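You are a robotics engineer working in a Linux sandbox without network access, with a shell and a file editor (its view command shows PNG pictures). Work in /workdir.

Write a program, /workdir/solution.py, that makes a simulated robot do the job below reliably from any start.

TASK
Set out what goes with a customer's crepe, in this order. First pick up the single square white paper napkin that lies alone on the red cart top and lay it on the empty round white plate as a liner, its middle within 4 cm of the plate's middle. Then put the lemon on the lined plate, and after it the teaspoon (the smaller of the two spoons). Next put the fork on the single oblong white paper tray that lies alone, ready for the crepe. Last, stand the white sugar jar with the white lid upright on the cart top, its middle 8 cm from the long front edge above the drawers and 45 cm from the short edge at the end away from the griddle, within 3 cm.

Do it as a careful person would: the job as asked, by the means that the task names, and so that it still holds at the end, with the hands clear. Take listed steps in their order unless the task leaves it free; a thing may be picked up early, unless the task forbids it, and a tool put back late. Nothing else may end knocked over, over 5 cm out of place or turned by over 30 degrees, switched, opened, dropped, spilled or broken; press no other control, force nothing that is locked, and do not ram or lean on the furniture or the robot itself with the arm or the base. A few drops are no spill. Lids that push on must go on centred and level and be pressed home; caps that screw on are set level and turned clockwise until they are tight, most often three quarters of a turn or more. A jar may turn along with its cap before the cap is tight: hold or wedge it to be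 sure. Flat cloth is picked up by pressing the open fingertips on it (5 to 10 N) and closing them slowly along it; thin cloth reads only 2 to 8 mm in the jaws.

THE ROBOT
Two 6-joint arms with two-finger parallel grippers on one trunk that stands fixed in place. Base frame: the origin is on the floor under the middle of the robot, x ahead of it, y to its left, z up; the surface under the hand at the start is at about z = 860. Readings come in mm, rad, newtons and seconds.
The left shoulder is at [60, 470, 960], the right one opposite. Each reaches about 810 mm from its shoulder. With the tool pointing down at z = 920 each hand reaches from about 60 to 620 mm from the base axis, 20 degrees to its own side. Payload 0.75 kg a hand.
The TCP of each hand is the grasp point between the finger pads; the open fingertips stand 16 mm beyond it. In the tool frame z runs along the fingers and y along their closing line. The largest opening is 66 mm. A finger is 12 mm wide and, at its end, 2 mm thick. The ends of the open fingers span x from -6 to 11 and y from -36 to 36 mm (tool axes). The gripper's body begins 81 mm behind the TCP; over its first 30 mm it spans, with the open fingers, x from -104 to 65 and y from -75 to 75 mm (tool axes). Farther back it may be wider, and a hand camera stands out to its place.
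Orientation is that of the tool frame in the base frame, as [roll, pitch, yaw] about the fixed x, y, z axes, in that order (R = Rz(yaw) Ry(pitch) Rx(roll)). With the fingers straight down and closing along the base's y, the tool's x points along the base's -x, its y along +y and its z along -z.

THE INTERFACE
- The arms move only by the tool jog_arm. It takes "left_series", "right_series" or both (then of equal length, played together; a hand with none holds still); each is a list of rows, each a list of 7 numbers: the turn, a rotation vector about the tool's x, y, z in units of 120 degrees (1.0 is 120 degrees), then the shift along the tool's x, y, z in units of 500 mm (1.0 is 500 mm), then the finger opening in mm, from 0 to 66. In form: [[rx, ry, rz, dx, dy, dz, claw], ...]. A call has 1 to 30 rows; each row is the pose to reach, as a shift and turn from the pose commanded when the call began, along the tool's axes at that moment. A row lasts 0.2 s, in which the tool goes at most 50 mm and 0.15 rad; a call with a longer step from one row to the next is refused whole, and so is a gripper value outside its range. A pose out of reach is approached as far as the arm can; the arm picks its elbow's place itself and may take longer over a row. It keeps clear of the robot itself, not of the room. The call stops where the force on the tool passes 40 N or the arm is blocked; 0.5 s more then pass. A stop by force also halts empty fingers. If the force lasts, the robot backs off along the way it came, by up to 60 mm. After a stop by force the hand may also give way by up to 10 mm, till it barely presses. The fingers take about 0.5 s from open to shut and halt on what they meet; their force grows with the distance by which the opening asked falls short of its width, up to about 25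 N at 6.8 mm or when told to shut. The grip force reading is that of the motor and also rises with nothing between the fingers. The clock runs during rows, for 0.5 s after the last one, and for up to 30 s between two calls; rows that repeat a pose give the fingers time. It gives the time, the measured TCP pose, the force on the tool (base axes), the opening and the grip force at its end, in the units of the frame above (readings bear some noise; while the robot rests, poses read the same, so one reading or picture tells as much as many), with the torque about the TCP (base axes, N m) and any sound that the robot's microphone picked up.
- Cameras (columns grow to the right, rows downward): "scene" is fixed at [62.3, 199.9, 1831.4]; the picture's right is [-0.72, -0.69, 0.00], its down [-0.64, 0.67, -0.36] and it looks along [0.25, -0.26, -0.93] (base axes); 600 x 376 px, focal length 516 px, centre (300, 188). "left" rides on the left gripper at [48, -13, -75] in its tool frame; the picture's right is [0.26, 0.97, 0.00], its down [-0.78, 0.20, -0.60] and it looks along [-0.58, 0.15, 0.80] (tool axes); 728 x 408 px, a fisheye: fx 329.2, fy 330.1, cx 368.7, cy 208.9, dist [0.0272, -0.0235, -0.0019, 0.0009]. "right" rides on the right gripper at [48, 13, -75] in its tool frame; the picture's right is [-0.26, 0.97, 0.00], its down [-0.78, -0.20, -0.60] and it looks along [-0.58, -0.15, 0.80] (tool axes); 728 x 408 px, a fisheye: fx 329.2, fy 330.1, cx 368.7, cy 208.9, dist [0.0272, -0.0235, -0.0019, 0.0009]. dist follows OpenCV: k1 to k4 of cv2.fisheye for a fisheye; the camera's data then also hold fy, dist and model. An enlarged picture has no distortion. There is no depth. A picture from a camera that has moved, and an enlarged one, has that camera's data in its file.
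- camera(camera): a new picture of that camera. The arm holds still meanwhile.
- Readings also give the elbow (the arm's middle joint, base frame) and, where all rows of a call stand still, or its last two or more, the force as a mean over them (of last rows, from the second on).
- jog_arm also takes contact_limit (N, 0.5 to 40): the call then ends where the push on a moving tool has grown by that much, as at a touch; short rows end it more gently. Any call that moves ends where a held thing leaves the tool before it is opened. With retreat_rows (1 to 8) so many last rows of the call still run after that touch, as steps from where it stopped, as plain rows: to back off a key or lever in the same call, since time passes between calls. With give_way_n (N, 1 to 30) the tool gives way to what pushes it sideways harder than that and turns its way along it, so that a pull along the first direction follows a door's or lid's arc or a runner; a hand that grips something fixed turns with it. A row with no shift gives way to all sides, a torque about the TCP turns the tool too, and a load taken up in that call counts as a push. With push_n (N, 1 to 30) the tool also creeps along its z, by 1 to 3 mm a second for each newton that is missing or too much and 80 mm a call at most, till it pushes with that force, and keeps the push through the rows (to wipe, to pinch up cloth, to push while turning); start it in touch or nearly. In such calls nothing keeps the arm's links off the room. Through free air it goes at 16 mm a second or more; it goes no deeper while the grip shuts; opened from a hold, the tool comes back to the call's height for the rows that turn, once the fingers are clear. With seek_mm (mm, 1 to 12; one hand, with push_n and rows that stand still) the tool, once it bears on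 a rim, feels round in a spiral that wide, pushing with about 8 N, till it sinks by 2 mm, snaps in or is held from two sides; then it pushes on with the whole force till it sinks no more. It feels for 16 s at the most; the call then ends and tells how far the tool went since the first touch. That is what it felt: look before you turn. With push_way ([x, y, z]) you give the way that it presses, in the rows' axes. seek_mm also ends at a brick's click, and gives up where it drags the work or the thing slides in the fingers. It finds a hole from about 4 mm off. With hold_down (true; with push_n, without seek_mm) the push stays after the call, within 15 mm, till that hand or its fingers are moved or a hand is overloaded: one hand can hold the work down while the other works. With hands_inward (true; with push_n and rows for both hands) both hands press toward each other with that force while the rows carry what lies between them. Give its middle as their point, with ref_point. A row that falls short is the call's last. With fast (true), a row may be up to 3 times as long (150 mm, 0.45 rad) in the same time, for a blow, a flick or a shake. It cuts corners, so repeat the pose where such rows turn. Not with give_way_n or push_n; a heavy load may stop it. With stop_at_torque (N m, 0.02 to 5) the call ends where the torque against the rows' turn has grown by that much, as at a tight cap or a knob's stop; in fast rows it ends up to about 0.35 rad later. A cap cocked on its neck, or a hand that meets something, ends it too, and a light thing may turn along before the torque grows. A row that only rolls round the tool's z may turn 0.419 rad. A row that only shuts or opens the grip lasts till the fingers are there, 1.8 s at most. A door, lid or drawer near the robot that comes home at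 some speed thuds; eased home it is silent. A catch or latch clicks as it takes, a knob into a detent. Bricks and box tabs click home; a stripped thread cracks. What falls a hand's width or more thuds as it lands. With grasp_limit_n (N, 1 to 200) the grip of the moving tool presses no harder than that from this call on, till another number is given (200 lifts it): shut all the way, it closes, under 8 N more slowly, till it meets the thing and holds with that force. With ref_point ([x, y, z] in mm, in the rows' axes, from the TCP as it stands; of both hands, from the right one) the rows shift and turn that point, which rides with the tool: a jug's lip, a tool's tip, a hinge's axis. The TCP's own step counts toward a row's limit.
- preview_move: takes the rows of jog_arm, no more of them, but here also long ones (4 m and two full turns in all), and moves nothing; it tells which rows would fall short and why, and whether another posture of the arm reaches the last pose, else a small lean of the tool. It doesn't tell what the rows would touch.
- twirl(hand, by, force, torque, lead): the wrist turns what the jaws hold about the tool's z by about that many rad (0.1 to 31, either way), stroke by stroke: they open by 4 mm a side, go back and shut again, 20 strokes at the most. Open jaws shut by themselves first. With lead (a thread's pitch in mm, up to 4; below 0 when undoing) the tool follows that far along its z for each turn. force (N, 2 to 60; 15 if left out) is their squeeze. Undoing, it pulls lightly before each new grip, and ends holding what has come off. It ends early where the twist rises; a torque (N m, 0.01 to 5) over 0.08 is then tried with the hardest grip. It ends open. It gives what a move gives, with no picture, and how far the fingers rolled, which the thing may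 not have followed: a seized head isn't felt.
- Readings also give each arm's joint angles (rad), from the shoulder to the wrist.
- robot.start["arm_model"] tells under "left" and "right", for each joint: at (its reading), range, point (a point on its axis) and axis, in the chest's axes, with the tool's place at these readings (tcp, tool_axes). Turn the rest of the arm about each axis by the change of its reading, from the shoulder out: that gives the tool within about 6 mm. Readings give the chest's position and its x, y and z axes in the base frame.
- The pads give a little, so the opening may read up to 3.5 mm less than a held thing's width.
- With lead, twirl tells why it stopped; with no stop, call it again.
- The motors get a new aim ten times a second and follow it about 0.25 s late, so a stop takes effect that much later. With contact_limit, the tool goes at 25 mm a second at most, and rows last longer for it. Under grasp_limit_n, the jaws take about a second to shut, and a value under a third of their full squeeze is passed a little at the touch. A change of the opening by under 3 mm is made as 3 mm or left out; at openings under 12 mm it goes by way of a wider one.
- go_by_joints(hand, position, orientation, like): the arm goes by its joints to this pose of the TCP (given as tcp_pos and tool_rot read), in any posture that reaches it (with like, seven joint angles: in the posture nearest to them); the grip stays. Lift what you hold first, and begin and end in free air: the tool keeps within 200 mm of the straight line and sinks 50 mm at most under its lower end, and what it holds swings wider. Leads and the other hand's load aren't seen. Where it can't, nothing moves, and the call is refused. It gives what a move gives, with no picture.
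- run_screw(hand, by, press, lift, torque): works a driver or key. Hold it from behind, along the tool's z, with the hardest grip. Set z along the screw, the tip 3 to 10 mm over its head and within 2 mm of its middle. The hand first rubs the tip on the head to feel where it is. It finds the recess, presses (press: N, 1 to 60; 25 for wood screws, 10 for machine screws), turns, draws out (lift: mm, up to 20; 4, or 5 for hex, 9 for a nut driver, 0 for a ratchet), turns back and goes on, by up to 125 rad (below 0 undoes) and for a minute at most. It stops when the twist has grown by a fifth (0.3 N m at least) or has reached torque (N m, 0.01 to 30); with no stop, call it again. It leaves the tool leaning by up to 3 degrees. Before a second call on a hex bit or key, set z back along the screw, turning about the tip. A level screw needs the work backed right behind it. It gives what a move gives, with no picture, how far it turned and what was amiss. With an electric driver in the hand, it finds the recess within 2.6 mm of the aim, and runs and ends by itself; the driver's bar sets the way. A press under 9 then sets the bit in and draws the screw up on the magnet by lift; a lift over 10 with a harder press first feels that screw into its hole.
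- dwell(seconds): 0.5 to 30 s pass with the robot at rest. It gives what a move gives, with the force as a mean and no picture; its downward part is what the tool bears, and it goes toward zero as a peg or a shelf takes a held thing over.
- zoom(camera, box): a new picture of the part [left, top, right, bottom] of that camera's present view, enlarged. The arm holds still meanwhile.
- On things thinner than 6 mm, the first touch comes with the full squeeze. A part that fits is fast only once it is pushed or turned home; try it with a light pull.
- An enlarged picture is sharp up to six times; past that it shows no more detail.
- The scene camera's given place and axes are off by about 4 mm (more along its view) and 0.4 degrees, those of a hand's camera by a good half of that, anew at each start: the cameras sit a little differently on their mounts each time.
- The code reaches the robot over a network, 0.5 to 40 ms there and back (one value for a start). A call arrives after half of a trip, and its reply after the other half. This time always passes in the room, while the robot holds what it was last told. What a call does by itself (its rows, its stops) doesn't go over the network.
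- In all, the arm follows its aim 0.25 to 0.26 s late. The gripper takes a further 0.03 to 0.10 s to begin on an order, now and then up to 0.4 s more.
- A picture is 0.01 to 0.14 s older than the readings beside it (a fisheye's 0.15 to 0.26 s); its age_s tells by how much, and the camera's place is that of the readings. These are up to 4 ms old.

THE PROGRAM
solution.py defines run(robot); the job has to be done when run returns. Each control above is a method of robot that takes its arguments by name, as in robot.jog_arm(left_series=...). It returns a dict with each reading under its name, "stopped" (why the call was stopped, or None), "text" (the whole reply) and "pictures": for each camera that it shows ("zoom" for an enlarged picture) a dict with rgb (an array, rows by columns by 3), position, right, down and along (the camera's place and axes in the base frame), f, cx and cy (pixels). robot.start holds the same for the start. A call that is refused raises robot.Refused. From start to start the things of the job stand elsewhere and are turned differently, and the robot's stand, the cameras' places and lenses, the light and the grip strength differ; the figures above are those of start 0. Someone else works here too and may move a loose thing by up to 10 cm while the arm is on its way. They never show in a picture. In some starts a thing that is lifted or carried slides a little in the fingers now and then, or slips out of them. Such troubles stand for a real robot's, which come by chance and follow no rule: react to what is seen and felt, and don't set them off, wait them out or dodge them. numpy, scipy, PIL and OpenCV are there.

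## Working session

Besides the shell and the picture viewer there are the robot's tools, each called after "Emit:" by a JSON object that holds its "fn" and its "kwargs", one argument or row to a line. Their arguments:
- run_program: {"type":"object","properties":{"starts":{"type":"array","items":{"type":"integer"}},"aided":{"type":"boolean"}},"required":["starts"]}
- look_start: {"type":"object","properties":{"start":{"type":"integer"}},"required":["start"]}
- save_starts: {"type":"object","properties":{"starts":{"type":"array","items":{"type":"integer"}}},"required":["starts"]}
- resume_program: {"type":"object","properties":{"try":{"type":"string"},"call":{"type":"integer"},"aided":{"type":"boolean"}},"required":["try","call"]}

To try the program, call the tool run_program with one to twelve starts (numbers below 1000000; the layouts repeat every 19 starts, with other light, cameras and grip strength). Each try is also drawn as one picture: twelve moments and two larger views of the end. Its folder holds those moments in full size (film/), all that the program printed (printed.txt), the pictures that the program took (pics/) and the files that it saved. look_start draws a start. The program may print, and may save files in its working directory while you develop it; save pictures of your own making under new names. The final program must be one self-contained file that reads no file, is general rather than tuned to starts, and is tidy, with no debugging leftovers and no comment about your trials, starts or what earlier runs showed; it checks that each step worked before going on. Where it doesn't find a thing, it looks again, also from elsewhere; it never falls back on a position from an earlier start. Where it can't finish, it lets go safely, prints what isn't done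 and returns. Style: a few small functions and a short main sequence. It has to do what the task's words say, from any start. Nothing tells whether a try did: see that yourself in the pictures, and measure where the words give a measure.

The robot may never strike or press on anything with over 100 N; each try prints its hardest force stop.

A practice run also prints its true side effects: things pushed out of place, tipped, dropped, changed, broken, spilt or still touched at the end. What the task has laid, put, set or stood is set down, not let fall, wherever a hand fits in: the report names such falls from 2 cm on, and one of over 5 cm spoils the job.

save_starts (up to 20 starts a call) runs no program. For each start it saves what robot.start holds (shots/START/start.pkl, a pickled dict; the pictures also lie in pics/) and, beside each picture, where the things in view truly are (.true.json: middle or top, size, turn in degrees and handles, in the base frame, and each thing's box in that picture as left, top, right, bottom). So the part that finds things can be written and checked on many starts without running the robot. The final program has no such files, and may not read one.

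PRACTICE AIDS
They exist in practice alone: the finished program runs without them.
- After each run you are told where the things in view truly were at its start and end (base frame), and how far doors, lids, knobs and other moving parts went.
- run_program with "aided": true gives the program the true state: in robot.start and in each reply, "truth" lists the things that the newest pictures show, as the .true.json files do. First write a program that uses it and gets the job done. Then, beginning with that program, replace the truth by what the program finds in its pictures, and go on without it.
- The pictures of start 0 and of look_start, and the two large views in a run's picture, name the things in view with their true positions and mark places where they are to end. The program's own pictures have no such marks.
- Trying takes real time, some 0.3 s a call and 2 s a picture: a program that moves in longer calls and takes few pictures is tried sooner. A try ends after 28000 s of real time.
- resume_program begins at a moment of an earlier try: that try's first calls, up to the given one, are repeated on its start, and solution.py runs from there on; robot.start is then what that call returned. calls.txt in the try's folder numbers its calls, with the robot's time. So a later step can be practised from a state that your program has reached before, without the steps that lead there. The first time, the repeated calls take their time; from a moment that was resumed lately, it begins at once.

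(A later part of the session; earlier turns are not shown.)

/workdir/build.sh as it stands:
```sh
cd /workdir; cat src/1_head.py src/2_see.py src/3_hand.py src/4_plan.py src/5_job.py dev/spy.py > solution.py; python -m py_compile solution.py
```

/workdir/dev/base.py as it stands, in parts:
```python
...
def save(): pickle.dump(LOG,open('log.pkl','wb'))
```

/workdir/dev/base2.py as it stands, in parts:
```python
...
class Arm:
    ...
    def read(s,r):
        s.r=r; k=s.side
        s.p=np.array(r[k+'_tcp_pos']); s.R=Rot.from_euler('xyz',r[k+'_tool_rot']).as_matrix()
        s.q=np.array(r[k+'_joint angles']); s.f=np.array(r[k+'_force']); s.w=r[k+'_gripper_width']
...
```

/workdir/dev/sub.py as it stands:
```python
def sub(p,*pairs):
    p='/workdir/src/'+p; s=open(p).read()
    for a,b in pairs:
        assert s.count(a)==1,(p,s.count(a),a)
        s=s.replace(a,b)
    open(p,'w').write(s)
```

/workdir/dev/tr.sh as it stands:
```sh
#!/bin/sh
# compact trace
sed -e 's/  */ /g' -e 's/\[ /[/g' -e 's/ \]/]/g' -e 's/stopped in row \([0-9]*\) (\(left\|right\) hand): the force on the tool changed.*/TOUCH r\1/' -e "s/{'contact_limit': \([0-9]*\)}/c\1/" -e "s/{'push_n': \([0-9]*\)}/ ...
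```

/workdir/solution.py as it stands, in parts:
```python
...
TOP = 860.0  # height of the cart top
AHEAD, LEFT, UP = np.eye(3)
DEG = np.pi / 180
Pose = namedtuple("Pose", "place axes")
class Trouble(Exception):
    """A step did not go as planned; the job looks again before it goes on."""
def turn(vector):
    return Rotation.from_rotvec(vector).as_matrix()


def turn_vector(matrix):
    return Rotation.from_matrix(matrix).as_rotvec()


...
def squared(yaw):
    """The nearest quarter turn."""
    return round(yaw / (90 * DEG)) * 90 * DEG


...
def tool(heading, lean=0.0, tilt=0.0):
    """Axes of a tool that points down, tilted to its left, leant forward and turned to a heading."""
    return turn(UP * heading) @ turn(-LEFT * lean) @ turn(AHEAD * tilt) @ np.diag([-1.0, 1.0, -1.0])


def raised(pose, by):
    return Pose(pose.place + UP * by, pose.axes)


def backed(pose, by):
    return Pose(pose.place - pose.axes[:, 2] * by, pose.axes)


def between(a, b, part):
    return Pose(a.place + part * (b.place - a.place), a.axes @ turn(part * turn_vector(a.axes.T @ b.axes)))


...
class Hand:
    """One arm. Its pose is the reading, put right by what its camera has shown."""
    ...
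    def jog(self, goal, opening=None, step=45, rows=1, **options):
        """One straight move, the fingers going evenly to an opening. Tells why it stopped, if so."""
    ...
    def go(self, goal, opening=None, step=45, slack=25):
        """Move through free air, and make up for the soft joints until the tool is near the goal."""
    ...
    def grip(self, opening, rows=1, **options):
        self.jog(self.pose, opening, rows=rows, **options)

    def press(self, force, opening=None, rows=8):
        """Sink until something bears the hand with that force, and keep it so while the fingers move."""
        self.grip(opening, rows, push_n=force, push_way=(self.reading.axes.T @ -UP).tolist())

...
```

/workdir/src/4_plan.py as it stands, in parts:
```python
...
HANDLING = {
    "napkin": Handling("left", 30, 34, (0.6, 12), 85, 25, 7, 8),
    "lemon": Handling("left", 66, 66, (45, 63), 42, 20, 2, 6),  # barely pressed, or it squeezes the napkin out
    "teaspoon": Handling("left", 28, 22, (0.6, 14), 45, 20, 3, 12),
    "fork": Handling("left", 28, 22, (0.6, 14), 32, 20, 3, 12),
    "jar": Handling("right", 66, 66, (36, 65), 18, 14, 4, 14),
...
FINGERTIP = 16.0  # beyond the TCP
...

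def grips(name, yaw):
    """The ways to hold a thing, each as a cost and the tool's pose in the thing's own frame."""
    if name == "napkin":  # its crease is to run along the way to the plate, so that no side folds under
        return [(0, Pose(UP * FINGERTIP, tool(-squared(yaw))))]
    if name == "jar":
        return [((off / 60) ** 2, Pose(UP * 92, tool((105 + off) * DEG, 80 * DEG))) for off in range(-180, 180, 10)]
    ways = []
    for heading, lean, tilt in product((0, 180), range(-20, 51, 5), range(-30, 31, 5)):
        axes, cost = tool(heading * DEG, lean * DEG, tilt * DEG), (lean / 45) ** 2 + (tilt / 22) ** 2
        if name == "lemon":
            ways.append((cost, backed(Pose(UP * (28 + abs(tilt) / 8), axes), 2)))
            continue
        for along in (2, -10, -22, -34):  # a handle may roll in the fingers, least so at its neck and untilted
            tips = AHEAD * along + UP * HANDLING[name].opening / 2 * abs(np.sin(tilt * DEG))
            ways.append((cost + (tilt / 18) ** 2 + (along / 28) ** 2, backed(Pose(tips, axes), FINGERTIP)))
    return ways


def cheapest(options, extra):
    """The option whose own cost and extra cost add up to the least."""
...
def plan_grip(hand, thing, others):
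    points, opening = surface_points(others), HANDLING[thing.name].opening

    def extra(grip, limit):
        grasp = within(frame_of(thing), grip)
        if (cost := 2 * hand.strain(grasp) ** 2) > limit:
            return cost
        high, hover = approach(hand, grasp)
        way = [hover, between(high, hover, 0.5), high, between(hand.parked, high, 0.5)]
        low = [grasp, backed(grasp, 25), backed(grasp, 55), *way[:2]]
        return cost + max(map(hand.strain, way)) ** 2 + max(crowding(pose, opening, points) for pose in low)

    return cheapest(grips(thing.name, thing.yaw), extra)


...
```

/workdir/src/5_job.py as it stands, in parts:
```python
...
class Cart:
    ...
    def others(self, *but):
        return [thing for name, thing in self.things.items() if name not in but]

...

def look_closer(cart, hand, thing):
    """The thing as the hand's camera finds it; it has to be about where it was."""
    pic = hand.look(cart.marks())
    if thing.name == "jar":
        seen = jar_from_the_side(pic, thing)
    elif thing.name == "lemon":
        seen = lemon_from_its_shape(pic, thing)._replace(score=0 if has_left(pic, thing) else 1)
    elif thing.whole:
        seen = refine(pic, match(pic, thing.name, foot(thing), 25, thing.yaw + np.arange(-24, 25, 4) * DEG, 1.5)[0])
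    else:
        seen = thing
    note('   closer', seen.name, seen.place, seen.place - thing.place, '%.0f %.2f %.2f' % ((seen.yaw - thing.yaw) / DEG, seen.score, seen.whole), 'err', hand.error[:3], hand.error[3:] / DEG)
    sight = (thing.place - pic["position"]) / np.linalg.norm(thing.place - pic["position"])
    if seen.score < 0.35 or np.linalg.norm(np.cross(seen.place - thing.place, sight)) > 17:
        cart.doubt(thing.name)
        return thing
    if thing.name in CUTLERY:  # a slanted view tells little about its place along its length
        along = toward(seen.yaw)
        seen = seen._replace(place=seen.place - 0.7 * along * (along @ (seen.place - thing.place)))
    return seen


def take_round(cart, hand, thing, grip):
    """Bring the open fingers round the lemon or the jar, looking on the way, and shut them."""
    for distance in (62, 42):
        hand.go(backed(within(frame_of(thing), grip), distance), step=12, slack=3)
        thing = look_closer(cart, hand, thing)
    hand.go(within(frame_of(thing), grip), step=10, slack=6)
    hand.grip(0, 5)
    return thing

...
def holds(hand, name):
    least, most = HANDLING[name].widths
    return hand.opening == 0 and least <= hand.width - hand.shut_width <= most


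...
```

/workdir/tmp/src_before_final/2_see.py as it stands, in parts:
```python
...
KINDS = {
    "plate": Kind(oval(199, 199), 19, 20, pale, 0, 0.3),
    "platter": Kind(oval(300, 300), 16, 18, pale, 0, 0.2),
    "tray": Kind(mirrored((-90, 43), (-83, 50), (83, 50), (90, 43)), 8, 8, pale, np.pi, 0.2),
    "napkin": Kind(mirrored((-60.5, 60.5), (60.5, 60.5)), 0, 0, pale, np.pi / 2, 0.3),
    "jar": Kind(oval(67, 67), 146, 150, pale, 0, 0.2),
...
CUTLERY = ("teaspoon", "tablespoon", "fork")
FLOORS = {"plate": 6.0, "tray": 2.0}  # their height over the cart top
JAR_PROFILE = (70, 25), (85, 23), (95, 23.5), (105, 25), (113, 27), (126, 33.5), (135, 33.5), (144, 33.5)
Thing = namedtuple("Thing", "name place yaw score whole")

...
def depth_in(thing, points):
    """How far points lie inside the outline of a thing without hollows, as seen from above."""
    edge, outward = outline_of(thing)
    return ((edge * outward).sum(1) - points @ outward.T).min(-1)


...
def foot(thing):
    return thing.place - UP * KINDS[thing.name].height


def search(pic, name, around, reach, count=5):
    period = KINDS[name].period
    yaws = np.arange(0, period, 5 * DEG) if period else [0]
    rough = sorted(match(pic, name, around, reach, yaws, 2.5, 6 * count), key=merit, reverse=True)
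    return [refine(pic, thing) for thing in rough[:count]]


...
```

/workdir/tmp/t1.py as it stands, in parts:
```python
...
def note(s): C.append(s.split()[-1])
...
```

View /workdir/runs/030_start1000/film.png

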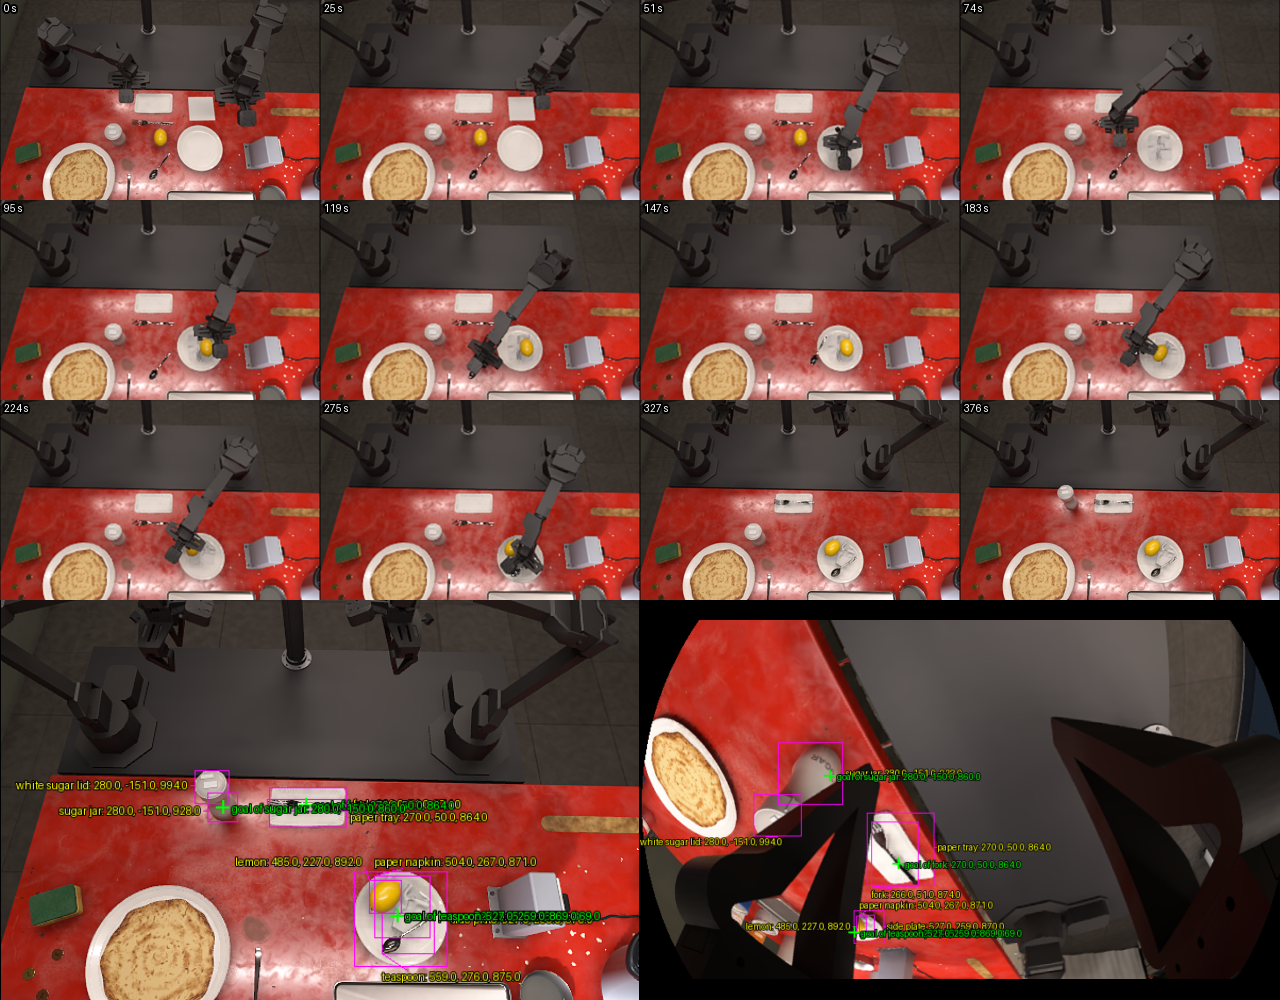

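```bash
cd /workdir/runs/030_start1000 && ls . pics film | head -120; cat printed.txt | cut -c1-200 | head; wc calls.txt; head -5 calls.txt | cut -c1-300
```

```text
.:
calls.txt
film
film.png
pics
printed.txt
solution.py

film:
00_0s.png
01_25s.png
02_51s.png
03_74s.png
04_95s.png
05_119s.png
06_147s.png
07_183s.png
08_224s.png
09_275s.png
10_327s.png
11_376s.png

pics:
000_left.json
000_left.png
000_right.json
000_right.png
000_scene.json
000_scene.png
009_scene.json
009_scene.png
012_left.json
012_left.png
014_left.json
014_left.png
019_left.json
019_left.png
026_left.json
026_left.png
029_left.json
029_left.png
038_scene.json
038_scene.png
041_left.json
041_left.png
043_left.json
043_left.png
046_left.json
046_left.png
049_left.json
049_left.png
058_left.json
058_left.png
061_left.json
061_left.png
071_scene.json
071_scene.png
072_zoom.json
072_zoom.png
074_zoom.json
074_zoom.png
076_left.json
076_left.png
079_left.json
079_left.png
082_left.json
082_left.png
099_scene.json
099_scene.png
100_zoom.json
100_zoom.png
103_left.json
103_left.png
105_left.json
105_left.png
110_left.json
110_left.png
120_left.json
120_left.png
124_left.json
124_left.png
136_scene.json
136_scene.png
137_zoom.json
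137_zoom.png
138_zoom.json
138_zoom.png
141_left.json
141_left.png
143_left.json
143_left.png
147_left.json
147_left.png
161_scene.json
161_scene.png
162_zoom.json
162_zoom.png
163_zoom.json
163_zoom.png
166_left.json
166_left.png
168_left.json
168_left.png
172_left.json
172_left.png
182_left.json
182_left.png
185_left.json
185_left.png
194_scene.json
194_scene.png
195_zoom.json
195_zoom.png
196_zoom.json
196_zoom.png
197_zoom.json
197_zoom.png
199_left.json
199_left.png
201_left.json
the left hand was stopped: stopped in row 8 (left hand): the held thing left the tool; the commanded pose is now the measured one
the plate is not where it was
the left hand was stopped: stopped in row 6 (left hand): the held thing left the tool; the commanded pose is now the measured one
 224  896 4232 calls.txt
1 3.2 s jog_arm
2 4.5 s jog_arm
3 5.9 s jog_arm
4 9.0 s jog_arm
5 10.4 s jog_arm
```

```bash
cd /workdir && cat dev/pics.py; python dev/pics.py 3 520 runs/030_start1000 100 105 110 120 124 137 143 147 162; sed -n 83,160p runs/030_start1000/calls.txt | tr '\n' ';'
```

```text
"""pics.py RUN cols width calls... : montage of pictures of those calls"""
import sys,pickle,numpy as np
from PIL import Image,ImageDraw
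ims=[]; cols=int(sys.argv[1]); w=int(sys.argv[2]); L=None
for a in sys.argv[3:]:
    if not a.isdigit(): L=pickle.load(open(f'/workdir/runs/{a}/log.pkl','rb'))[1]; run=a; continue
    n,k,r=L[int(a)-1]; (c,p),=r['pictures'].items(); i=Image.fromarray(p['rgb'])
    if c in('left','right'): i=i.rotate(180)
    i=i.resize((w,round(i.height*w/i.width)),Image.LANCZOS); ImageDraw.Draw(i).text((3,3),f'{run} {a}',fill=(0,255,0)); ims.append(i)
h=max(i.height for i in ims); M=Image.new('RGB',(w*cols,h*((len(ims)+cols-1)//cols)))
for k,i in enumerate(ims): M.paste(i,((k%cols)*w,(k//cols)*h))
M.save('/workdir/tmp/a.png')
83 151.1 s camera;84 152.9 s jog_arm;85 153.0 s camera;86 154.7 s jog_arm;87 155.6 s jog_arm;88 157.0 s jog_arm;89 157.0 s camera;90 159.6 s jog_arm;91 160.7 s jog_arm;92 163.1 s jog_arm;93 164.2 s jog_arm;94 165.7 s jog_arm;95 167.1 s jog_arm;96 168.2 s jog_arm;97 170.2 s jog_arm;98 170.2 s camera;99 171.8 s jog_arm;100 173.0 s jog_arm;101 173.0 s camera;102 174.3 s jog_arm;103 176.4 s jog_arm;104 177.6 s jog_arm;105 180.7 s jog_arm;106 181.6 s jog_arm;107 182.8 s jog_arm;108 184.3 s jog_arm;109 185.9 s jog_arm;110 187.6 s jog_arm;111 190.2 s jog_arm;112 190.2 s camera;113 196.7 s zoom;114 196.8 s zoom;115 200.7 s jog_arm;116 200.7 s camera;117 202.6 s jog_arm;118 202.6 s camera;119 204.2 s jog_arm;120 205.1 s jog_arm;121 206.4 s jog_arm;122 206.5 s camera;123 209.1 s jog_arm;124 210.2 s jog_arm;125 212.6 s jog_arm;126 213.7 s jog_arm;127 218.3 s jog_arm;128 220.4 s jog_arm;129 222.4 s jog_arm;130 223.9 s jog_arm;131 225.3 s jog_arm;132 226.6 s jog_arm;133 229.2 s jog_arm;134 229.2 s camera;135 237.4 s zoom;136 237.5 s zoom;137 242.3 s jog_arm;138 242.3 s camera;139 244.2 s jog_arm;140 244.2 s camera;141 245.7 s jog_arm;142 247.1 s jog_arm;143 248.0 s jog_arm;144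 248.1 s camera;145 250.6 s jog_arm;146 251.8 s jog_arm;147 254.1 s jog_arm;148 259.9 s jog_arm;149 262.4 s jog_arm;150 264.6 s jog_arm;151 265.5 s jog_arm;152 267.7 s jog_arm;153 267.7 s camera;154 269.9 s jog_arm;155 271.3 s jog_arm;156 271.3 s camera;157 274.6 s jog_arm;158 275.5 s jog_arm;159 276.6 s jog_arm;160 278.2 s jog_arm;Traceback (most recent call last):
  File "/workdir/dev/pics.py", line 6, in <module>
    if not a.isdigit(): L=pickle.load(open(f'/workdir/runs/{a}/log.pkl','rb'))[1]; run=a; continue
                                      ~~~~^^^^^^^^^^^^^^^^^^^^^^^^^^^^^^^^^^^
FileNotFoundError: [Errno 2] No such file or directory: '/workdir/runs/runs/030_start1000/log.pkl'
```

```bash
cd /workdir && cat > dev/mont.py <<'EOF'
"""mont.py cols width RUN n... : montage from a run's pics folder"""
import sys,glob
from PIL import Image,ImageDraw
cols=int(sys.argv[1]); w=int(sys.argv[2]); ims=[]
for a in sys.argv[3:]:
    if not a.isdigit(): run=a; continue
    f,=glob.glob(f'/workdir/runs/{run}/pics/{int(a):03d}_*.png'); i=Image.open(f).convert('RGB')
    if 'left' in f or 'right' in f: i=i.rotate(180)
    i=i.resize((w,round(i.height*w/i.width)),Image.LANCZOS); ImageDraw.Draw(i).text((3,3),f'{run} {a}',fill=(0,255,0)); ims.append(i)
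h=max(i.height for i in ims); M=Image.new('RGB',(w*cols,h*((len(ims)+cols-1)//cols)))
for k,i in enumerate(ims): M.paste(i,((k%cols)*w,(k//cols)*h))
M.save('/workdir/tmp/a.png')
EOF
python dev/mont.py 3 520 030_start1000 100 105 110 120 124 137 143 147 162
```

```text
(no output)
```

View /workdir/tmp/a.png

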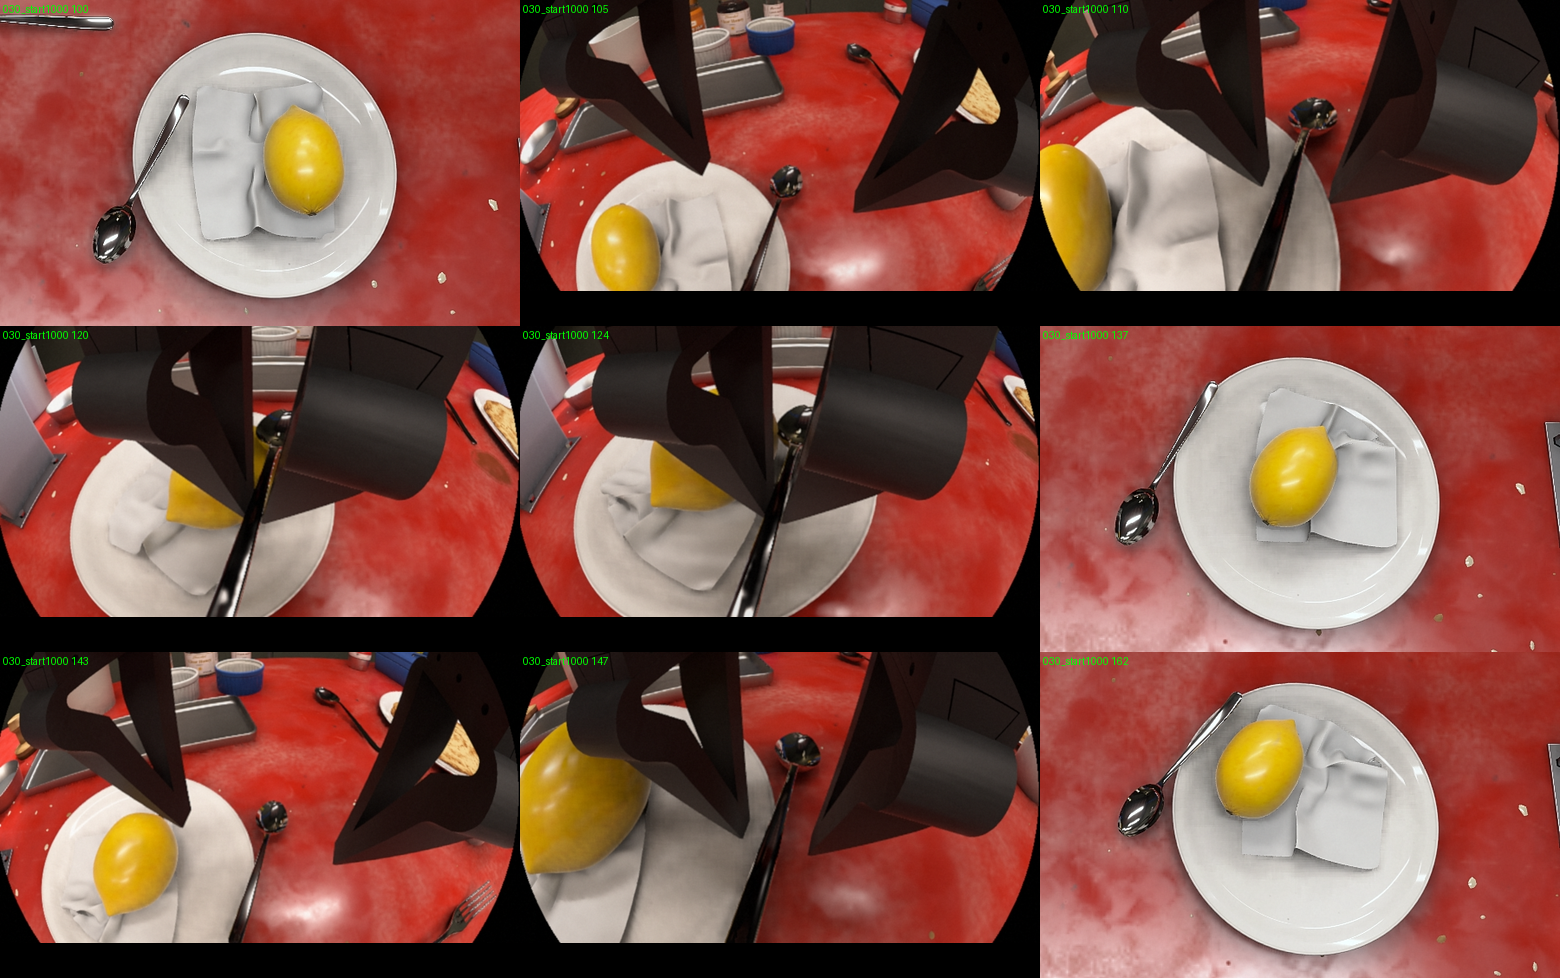

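```bash
cd /workdir && cat dev/fault.py; cat dev/st.sh; ls runs | sed 's/_start.*//' | uniq -c | tr '\n' ' '; sh dev/st.sh 024_start200 teaspoon | cut -c1-210
```

```text
# ---- development only: let a carried thing go on purpose, to test the recovery ----
_FAULTS={'teaspoon','fork'}; _now=[None]
_put=put_down; _go=Hand.go
def put_down(cart,hand,thing,grip):
    _now[0]=[thing.name,0]
    try: _put(cart,hand,thing,grip)
    finally: _now[0]=None
def _faulty(self,goal,opening=None,step=45,slack=25):
    if _now[0]:
        _now[0][1]+=1; name,k=_now[0]
        if name in _FAULTS and k==(3 if name in CUTLERY else 2):
            _FAULTS.remove(name)
            part=np.random.default_rng(int(abs(self.robot.start['left_tcp_pos'][0])*10)+len(name)).uniform(0,1)
            note('FAULT',name,'%.2f'%part); print('FAULT',name,'%.2f'%part)
            self.jog(between(self.pose,goal,part),step=step); self.grip(66 if name in('lemon','jar') else 25,4)
            if name=='napkin': self.jog(raised(self.pose,20)); self.grip(0)
            if name=='jar' and int(part*100)%2: self.grip(0,3); print('regripped',self.width); return _go(self,goal,opening,step,slack)
            if name in CUTLERY: self.grip(0)
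            raise Trouble('injected')
    return _go(self,goal,opening,step,slack)
Hand.go=_faulty
#!/bin/sh
# st.sh RUN STEP [nlines]: trace of the tries of one step
sh /workdir/dev/tr.sh /workdir/runs/$1/trace.txt 400 | awk -v s="STEP $2" '/^STEP/{on=($0==s)} on' | grep -v -E "^SURVEY|rivals|plan cost|^FOUND" | sed -e "s/{'push_n': \([0-9]*\)[^}]*}/p\1/" -e 's/ q \[[^]]*\]//' -e 's/(left hand)//' -e 's/; the commanded.*//' | cut -c1-140 | head -${3:-200}
      1 002       2 003       1 004       3 005       6 007       1 008       2 009       6 010       6 011       6 012       6 013       6 014       7 020       6 021       4 022       6 023      12 024       6 025       6 026       1 027       1 028       5 029      12 030 STEP teaspoon
60 125.1 l [372.3 184.5 1055.3] F [-10.2 8.7 -5.6] w 66.0 0.1 
 high err [-9.1 2.8 2.1] [1.4 -1.1 -0.6]
62 127.8 l [536.9 39.7 943.5] F [-13.7 14.1 -0.2] w 66.0 0.1 
 closer teaspoon [598. -2.5 868.] [-6. 4. 0.] 2 0.74 0.39 err [-11.8 -1.6 1.5] [1.4 -0.7 -0.5]
64 129.7 l [582.1 8.4 906.7] F [-20.2 20.2 -0.4] w 27.6 0.0 
65 130.7 l [584.7 11.6 906.4] F [7.6 -7.5 3.4] w 27.6 0.0 
66 132.0 l [593.8 9.3 880.4] F [-22.2 22. 0.9] w 27.6 0.1 
 closer teaspoon [599.9 -3.9 868.] [-2.5 1. 0.] 2 0.49 0.25 err [-11.6 -1.8 5.2] [-2.2 -2.2 -0.3]
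68 134.7 l [596.7 7.3 878.8] F [-9. 6.8 10.5] w 27.4 0.0 p5 
69 135.6 l [596.6 5.9 878.8] F [2.9 -5.9 11.2] w 14.5 0.7 
70 137.9 l [596.7 5.9 878.8] F [7.4 -9.9 9.2] w 14.5 0.4 p5 
71 139.0 l [596.6 5.9 878.9] F [0.7 -1. 7.3] w 5.5 33.0 
 grasp off [1.4 -1. 7.6]
72 140.8 l [583.7 23.2 881.8] F [-3.1 3.7 -9.5] w 5.5 33.2 
73 142.3 l [586.7 16.4 926.9] F [16.8 -17.8 -2.] w 5.5 33.4 
74 145.1 l [471.5 166.9 932.3] F [12.9 -12. -1.9] w 5.5 33.3 
75 146.0 l [467.9 169.4 928.6] F [5.9 -5.6 -2.5] w 5.5 33.1 
 over err [-8.8 -4. 3.8] [0.6 -1.1 -1.3]
77 147.5 l [466.1 170.9 917.4] F [1.9 -4.3 4.6] w 5.5 33.5 
78 148.6 l [465.2 171.1 905.2] F [-1. -1.5 4.6] w 5.5 33.1 
 bare plate 0.000
80 151.9 l [466.7 170.4 886.8] F [1.6 -2.4 6.9] w 5.5 33.0 p3 
81 152.8 l [466.4 170.9 885.8] F [1.2 0.2 2.2] w 5.5 32.6 
82 154.0 l [465.2 171.2 884.7] F [0.1 0.5 0.7] w 21.4 0.0 
 put off [-1.6 -0.5 -0.2]
83 155.5 l [451.7 171.2 901.5] F [10.5 -11.4 -6.7] w 21.4 0.1 
84 156.8 l [410.8 168.3 947.2] F [10.7 -12.1 -4.1] w 21.4 0.0 
85 158.3 l [377.9 194.4 1055.3] F [-1.1 0.7 -9.] w 21.4 0.0 
86 161.5 l [50.6 235.6 1120.1] F [-0.1 1.4 -9.4] w 66.0 0.2 
```

```bash
cd /workdir && python - <<'EOF'
import re,glob,numpy as np
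rows={'teaspoon':[],'fork':[],'napkin':[]}
for f in sorted(glob.glob('runs/02[0-9]_*/trace.txt')):
    t=open(f).read()
    for blk in t.split('STEP ')[1:]:
        name=blk.split()[0]
        if name not in rows: continue
        m=re.search(r'grasp off \[([^\]]*)\]',blk)
        if not m: continue
        pre=blk[:m.start()]
        errs=re.findall(r'err \[([^\]]*)\] \[([^\]]*)\]',pre)
        off=[float(x) for x in m.group(1).split()]
        ez=[float(e[0].split()[2]) for e in errs]
        rows[name].append([off[2],*(ez+[np.nan]*3)[:3]])
for n,r in rows.items():
    r=np.array(r); print(n,len(r),'off z pct',np.percentile(r[:,0],[0,5,25,50,75,95,100]).round(1))
    for k in (1,2,3):
        ok=~np.isnan(r[:,k])
        if ok.sum(): print('   look',k,'ez',np.nanmean(r[:,k]).round(1),np.nanstd(r[:,k]).round(1),'off+ez',np.mean(r[ok,0]+r[ok,k]).round(1),np.std(r[ok,0]+r[ok,k]).round(1),'std off',np.std(r[ok,0]).round(1))
EOF
```

```text
teaspoon 55 off z pct [-3.1 -3.   2.   6.7  8.2 11.1 11.3]
   look 1 ez -0.4 3.0 off+ez 4.7 3.7 std off 4.3
   look 2 ez -0.5 3.3 off+ez 4.6 3.4 std off 4.3
   look 3 ez -0.1 3.4 off+ez 4.9 3.7 std off 4.3
fork 56 off z pct [-2.6 -1.7  0.   0.7  1.7  3.8  4.9]
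   look 1 ez 0.9 3.0 off+ez 1.9 2.4 std off 1.6
   look 2 ez 0.9 3.2 off+ez 1.8 2.6 std off 1.6
   look 3 ez 0.7 3.2 off+ez 1.7 2.6 std off 1.6
napkin 45 off z pct [0.1 0.5 1.1 1.2 1.6 2.1 2.1]
   look 1 ez 1.2 3.0 off+ez 2.5 2.8 std off 0.5
   look 2 ez 1.3 2.9 off+ez 2.6 2.8 std off 0.5
```

```bash
cd /workdir && cp solution.py tmp/solution_v1_clean.py && python - <<'EOF'
import sys
sys.path.insert(0,'/workdir/dev')
from sub import sub
sub('2_see.py',
("""FLOORS = {"plate": 6.0, "tray": 2.0}  # their height over the cart top
""","""FLOORS = {"plate": 6.0, "tray": 2.0}  # their height over the cart top
RIMS = {"plate": 40.0, "tray": 14.0}  # their width
"""))
sub('4_plan.py',
('''def grips(name, yaw):
    """The ways to hold a thing, each as a cost and the tool's pose in the thing's own frame."""
    if name == "napkin":  # its crease is to run along the way to the plate, so that no side folds under
        return [(0, Pose(UP * FINGERTIP, tool(-squared(yaw))))]
    if name == "jar":
        return [((off / 60) ** 2, Pose(UP * 92, tool((105 + off) * DEG, 80 * DEG))) for off in range(-180, 180, 10)]
    ways = []
    for heading, lean, tilt in product((0, 180), range(-20, 51, 5), range(-30, 31, 5)):
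        axes, cost = tool(heading * DEG, lean * DEG, tilt * DEG), (lean / 45) ** 2 + (tilt / 22) ** 2
        if name == "lemon":
            ways.append((cost, backed(Pose(UP * (28 + abs(tilt) / 8), axes), 2)))
            continue
        for along in (2, -10, -22, -34):  # a handle may roll in the fingers, least so at its neck and untilted
            tips = AHEAD * along + UP * HANDLING[name].opening / 2 * abs(np.sin(tilt * DEG))
            ways.append((cost + (tilt / 18) ** 2 + (along / 28) ** 2, backed(Pose(tips, axes), FINGERTIP)))
    return ways
''','''def rim_height(thing, along, others):
    """How far a dish's rim rises over the foot of a piece of cutlery, where the fingertips come down beside it."""
    tips = thing.place + np.array([[along, -16, 0], [along, 16, 0]]) @ turn(UP * thing.yaw).T
    heights = [np.interp(depth_in(dish, tips), (-4, -3, RIMS[dish.name]), (0, KINDS[dish.name].tall, FLOORS[dish.name]))
               for dish in others if dish.name in RIMS]
    rise = TOP + np.max(heights, initial=0) - foot(thing)[2]
    return rise if rise > 2 else 0


def handle_spots(thing, others):
    """Where the fingertips may close on a handle, each as a cost and a point in the thing's own frame.

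    A handle rolls least in the fingers when held at its neck. A dish tips when its rim is pressed,
    so over a rim the fingertips stay aloft and go for the highest part of the handle.
    """
    found, highest = [], 2 if thing.name == "fork" else -46
    for along, cost in (2, 0), (-10, 0.13), (-22, 0.6), (-34, 1.5), (14, 3), (-46, 5):
        if rise := rim_height(thing, along, others):
            cost = 10 + ((along - highest) / 12) ** 2
        found.append((cost, np.array([along, 0, rise])))
    return found


def grips(thing, others):
    """The ways to hold a thing, each as a cost and the tool's pose in the thing's own frame."""
    if thing.name == "napkin":  # its crease is to run along the way to the plate, so that no side folds under
        return [(0, Pose(UP * FINGERTIP, tool(-squared(thing.yaw))))]
    if thing.name == "jar":
        return [((off / 60) ** 2, Pose(UP * 92, tool((105 + off) * DEG, 80 * DEG))) for off in range(-180, 180, 10)]
    ways, handle = [], handle_spots(thing, others) if thing.name in CUTLERY else []
    for heading, lean, tilt in product((0, 180), range(-20, 51, 5), range(-30, 31, 5)):
        axes, cost = tool(heading * DEG, lean * DEG, tilt * DEG), (lean / 45) ** 2 + (tilt / 22) ** 2
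        if thing.name == "lemon":
            ways.append((cost, backed(Pose(UP * (28 + abs(tilt) / 8), axes), 2)))
        for more, spot in handle:
            tips = spot + UP * HANDLING[thing.name].opening / 2 * abs(np.sin(tilt * DEG))
            ways.append((cost + more + (tilt / 18) ** 2, backed(Pose(tips, axes), FINGERTIP)))
    return ways
'''),
("cheapest(grips(thing.name, thing.yaw), extra)","cheapest(grips(thing, others), extra)"))
sub('5_job.py',
('''    else:
        look_closer(cart, hand, thing)
        for opening in (14, 0):  # the tips of a tilted hand rise as they close
            hand.press(5)
            hand.grip(opening)
    return thing
''','''        return thing
    look_closer(cart, hand, thing)
    note('   along %.0f rim %.0f' % (backed(grip, -FINGERTIP).place[0], rim_height(thing, backed(grip, -FINGERTIP).place[0], cart.others())), turn_vector(grip.axes) / DEG)
    if rim_height(thing, backed(grip, -FINGERTIP).place[0], cart.others()):  # without pressing, if that will do
        for height in (3, -2):
            hand.go(raised(grasp, height), step=10, slack=2)
            hand.grip(0)
            if holds(hand, thing.name):
                return thing
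            hand.grip(HANDLING[thing.name].opening)
    for opening in (14, 0):  # the tips of a tilted hand rise as they close
        hand.press(5)
        hand.grip(opening)
    return thing
'''))
EOF
cat > dev/fault2.py <<'EOF'

# ---- development only: let cutlery go over the rim of its dish, to test the recovery ----
_FAULTS={'teaspoon','fork'}; _now=[None]
STEPS=STEPS[:4]
_put=put_down; _go=Hand.go
def put_down(cart,hand,thing,grip):
    _now[0]=[thing.name,0]
    try: _put(cart,hand,thing,grip)
    finally: _now[0]=None
def _faulty(self,goal,opening=None,step=45,slack=25):
    if _now[0]:
        _now[0][1]+=1; name,k=_now[0]
        if name in _FAULTS and k==3:
            _FAULTS.remove(name)
            u=np.random.default_rng(int(abs(self.robot.start['left_tcp_pos'][0])*10)+len(name)).uniform(0,1)
            part=0.42+0.36*u if name=='teaspoon' else 0.33+0.3*u
            note('FAULT',name,'%.2f'%part); print('FAULT',name,'%.2f'%part)
            self.jog(between(self.pose,goal,part),step=step); self.grip(25,4); self.grip(0)
            raise Trouble('injected')
    return _go(self,goal,opening,step,slack)
Hand.go=_faulty
EOF
sh build.sh; cat dev/fault2.py >> solution.py; python -m py_compile solution.py
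```

```text
(no output)
```

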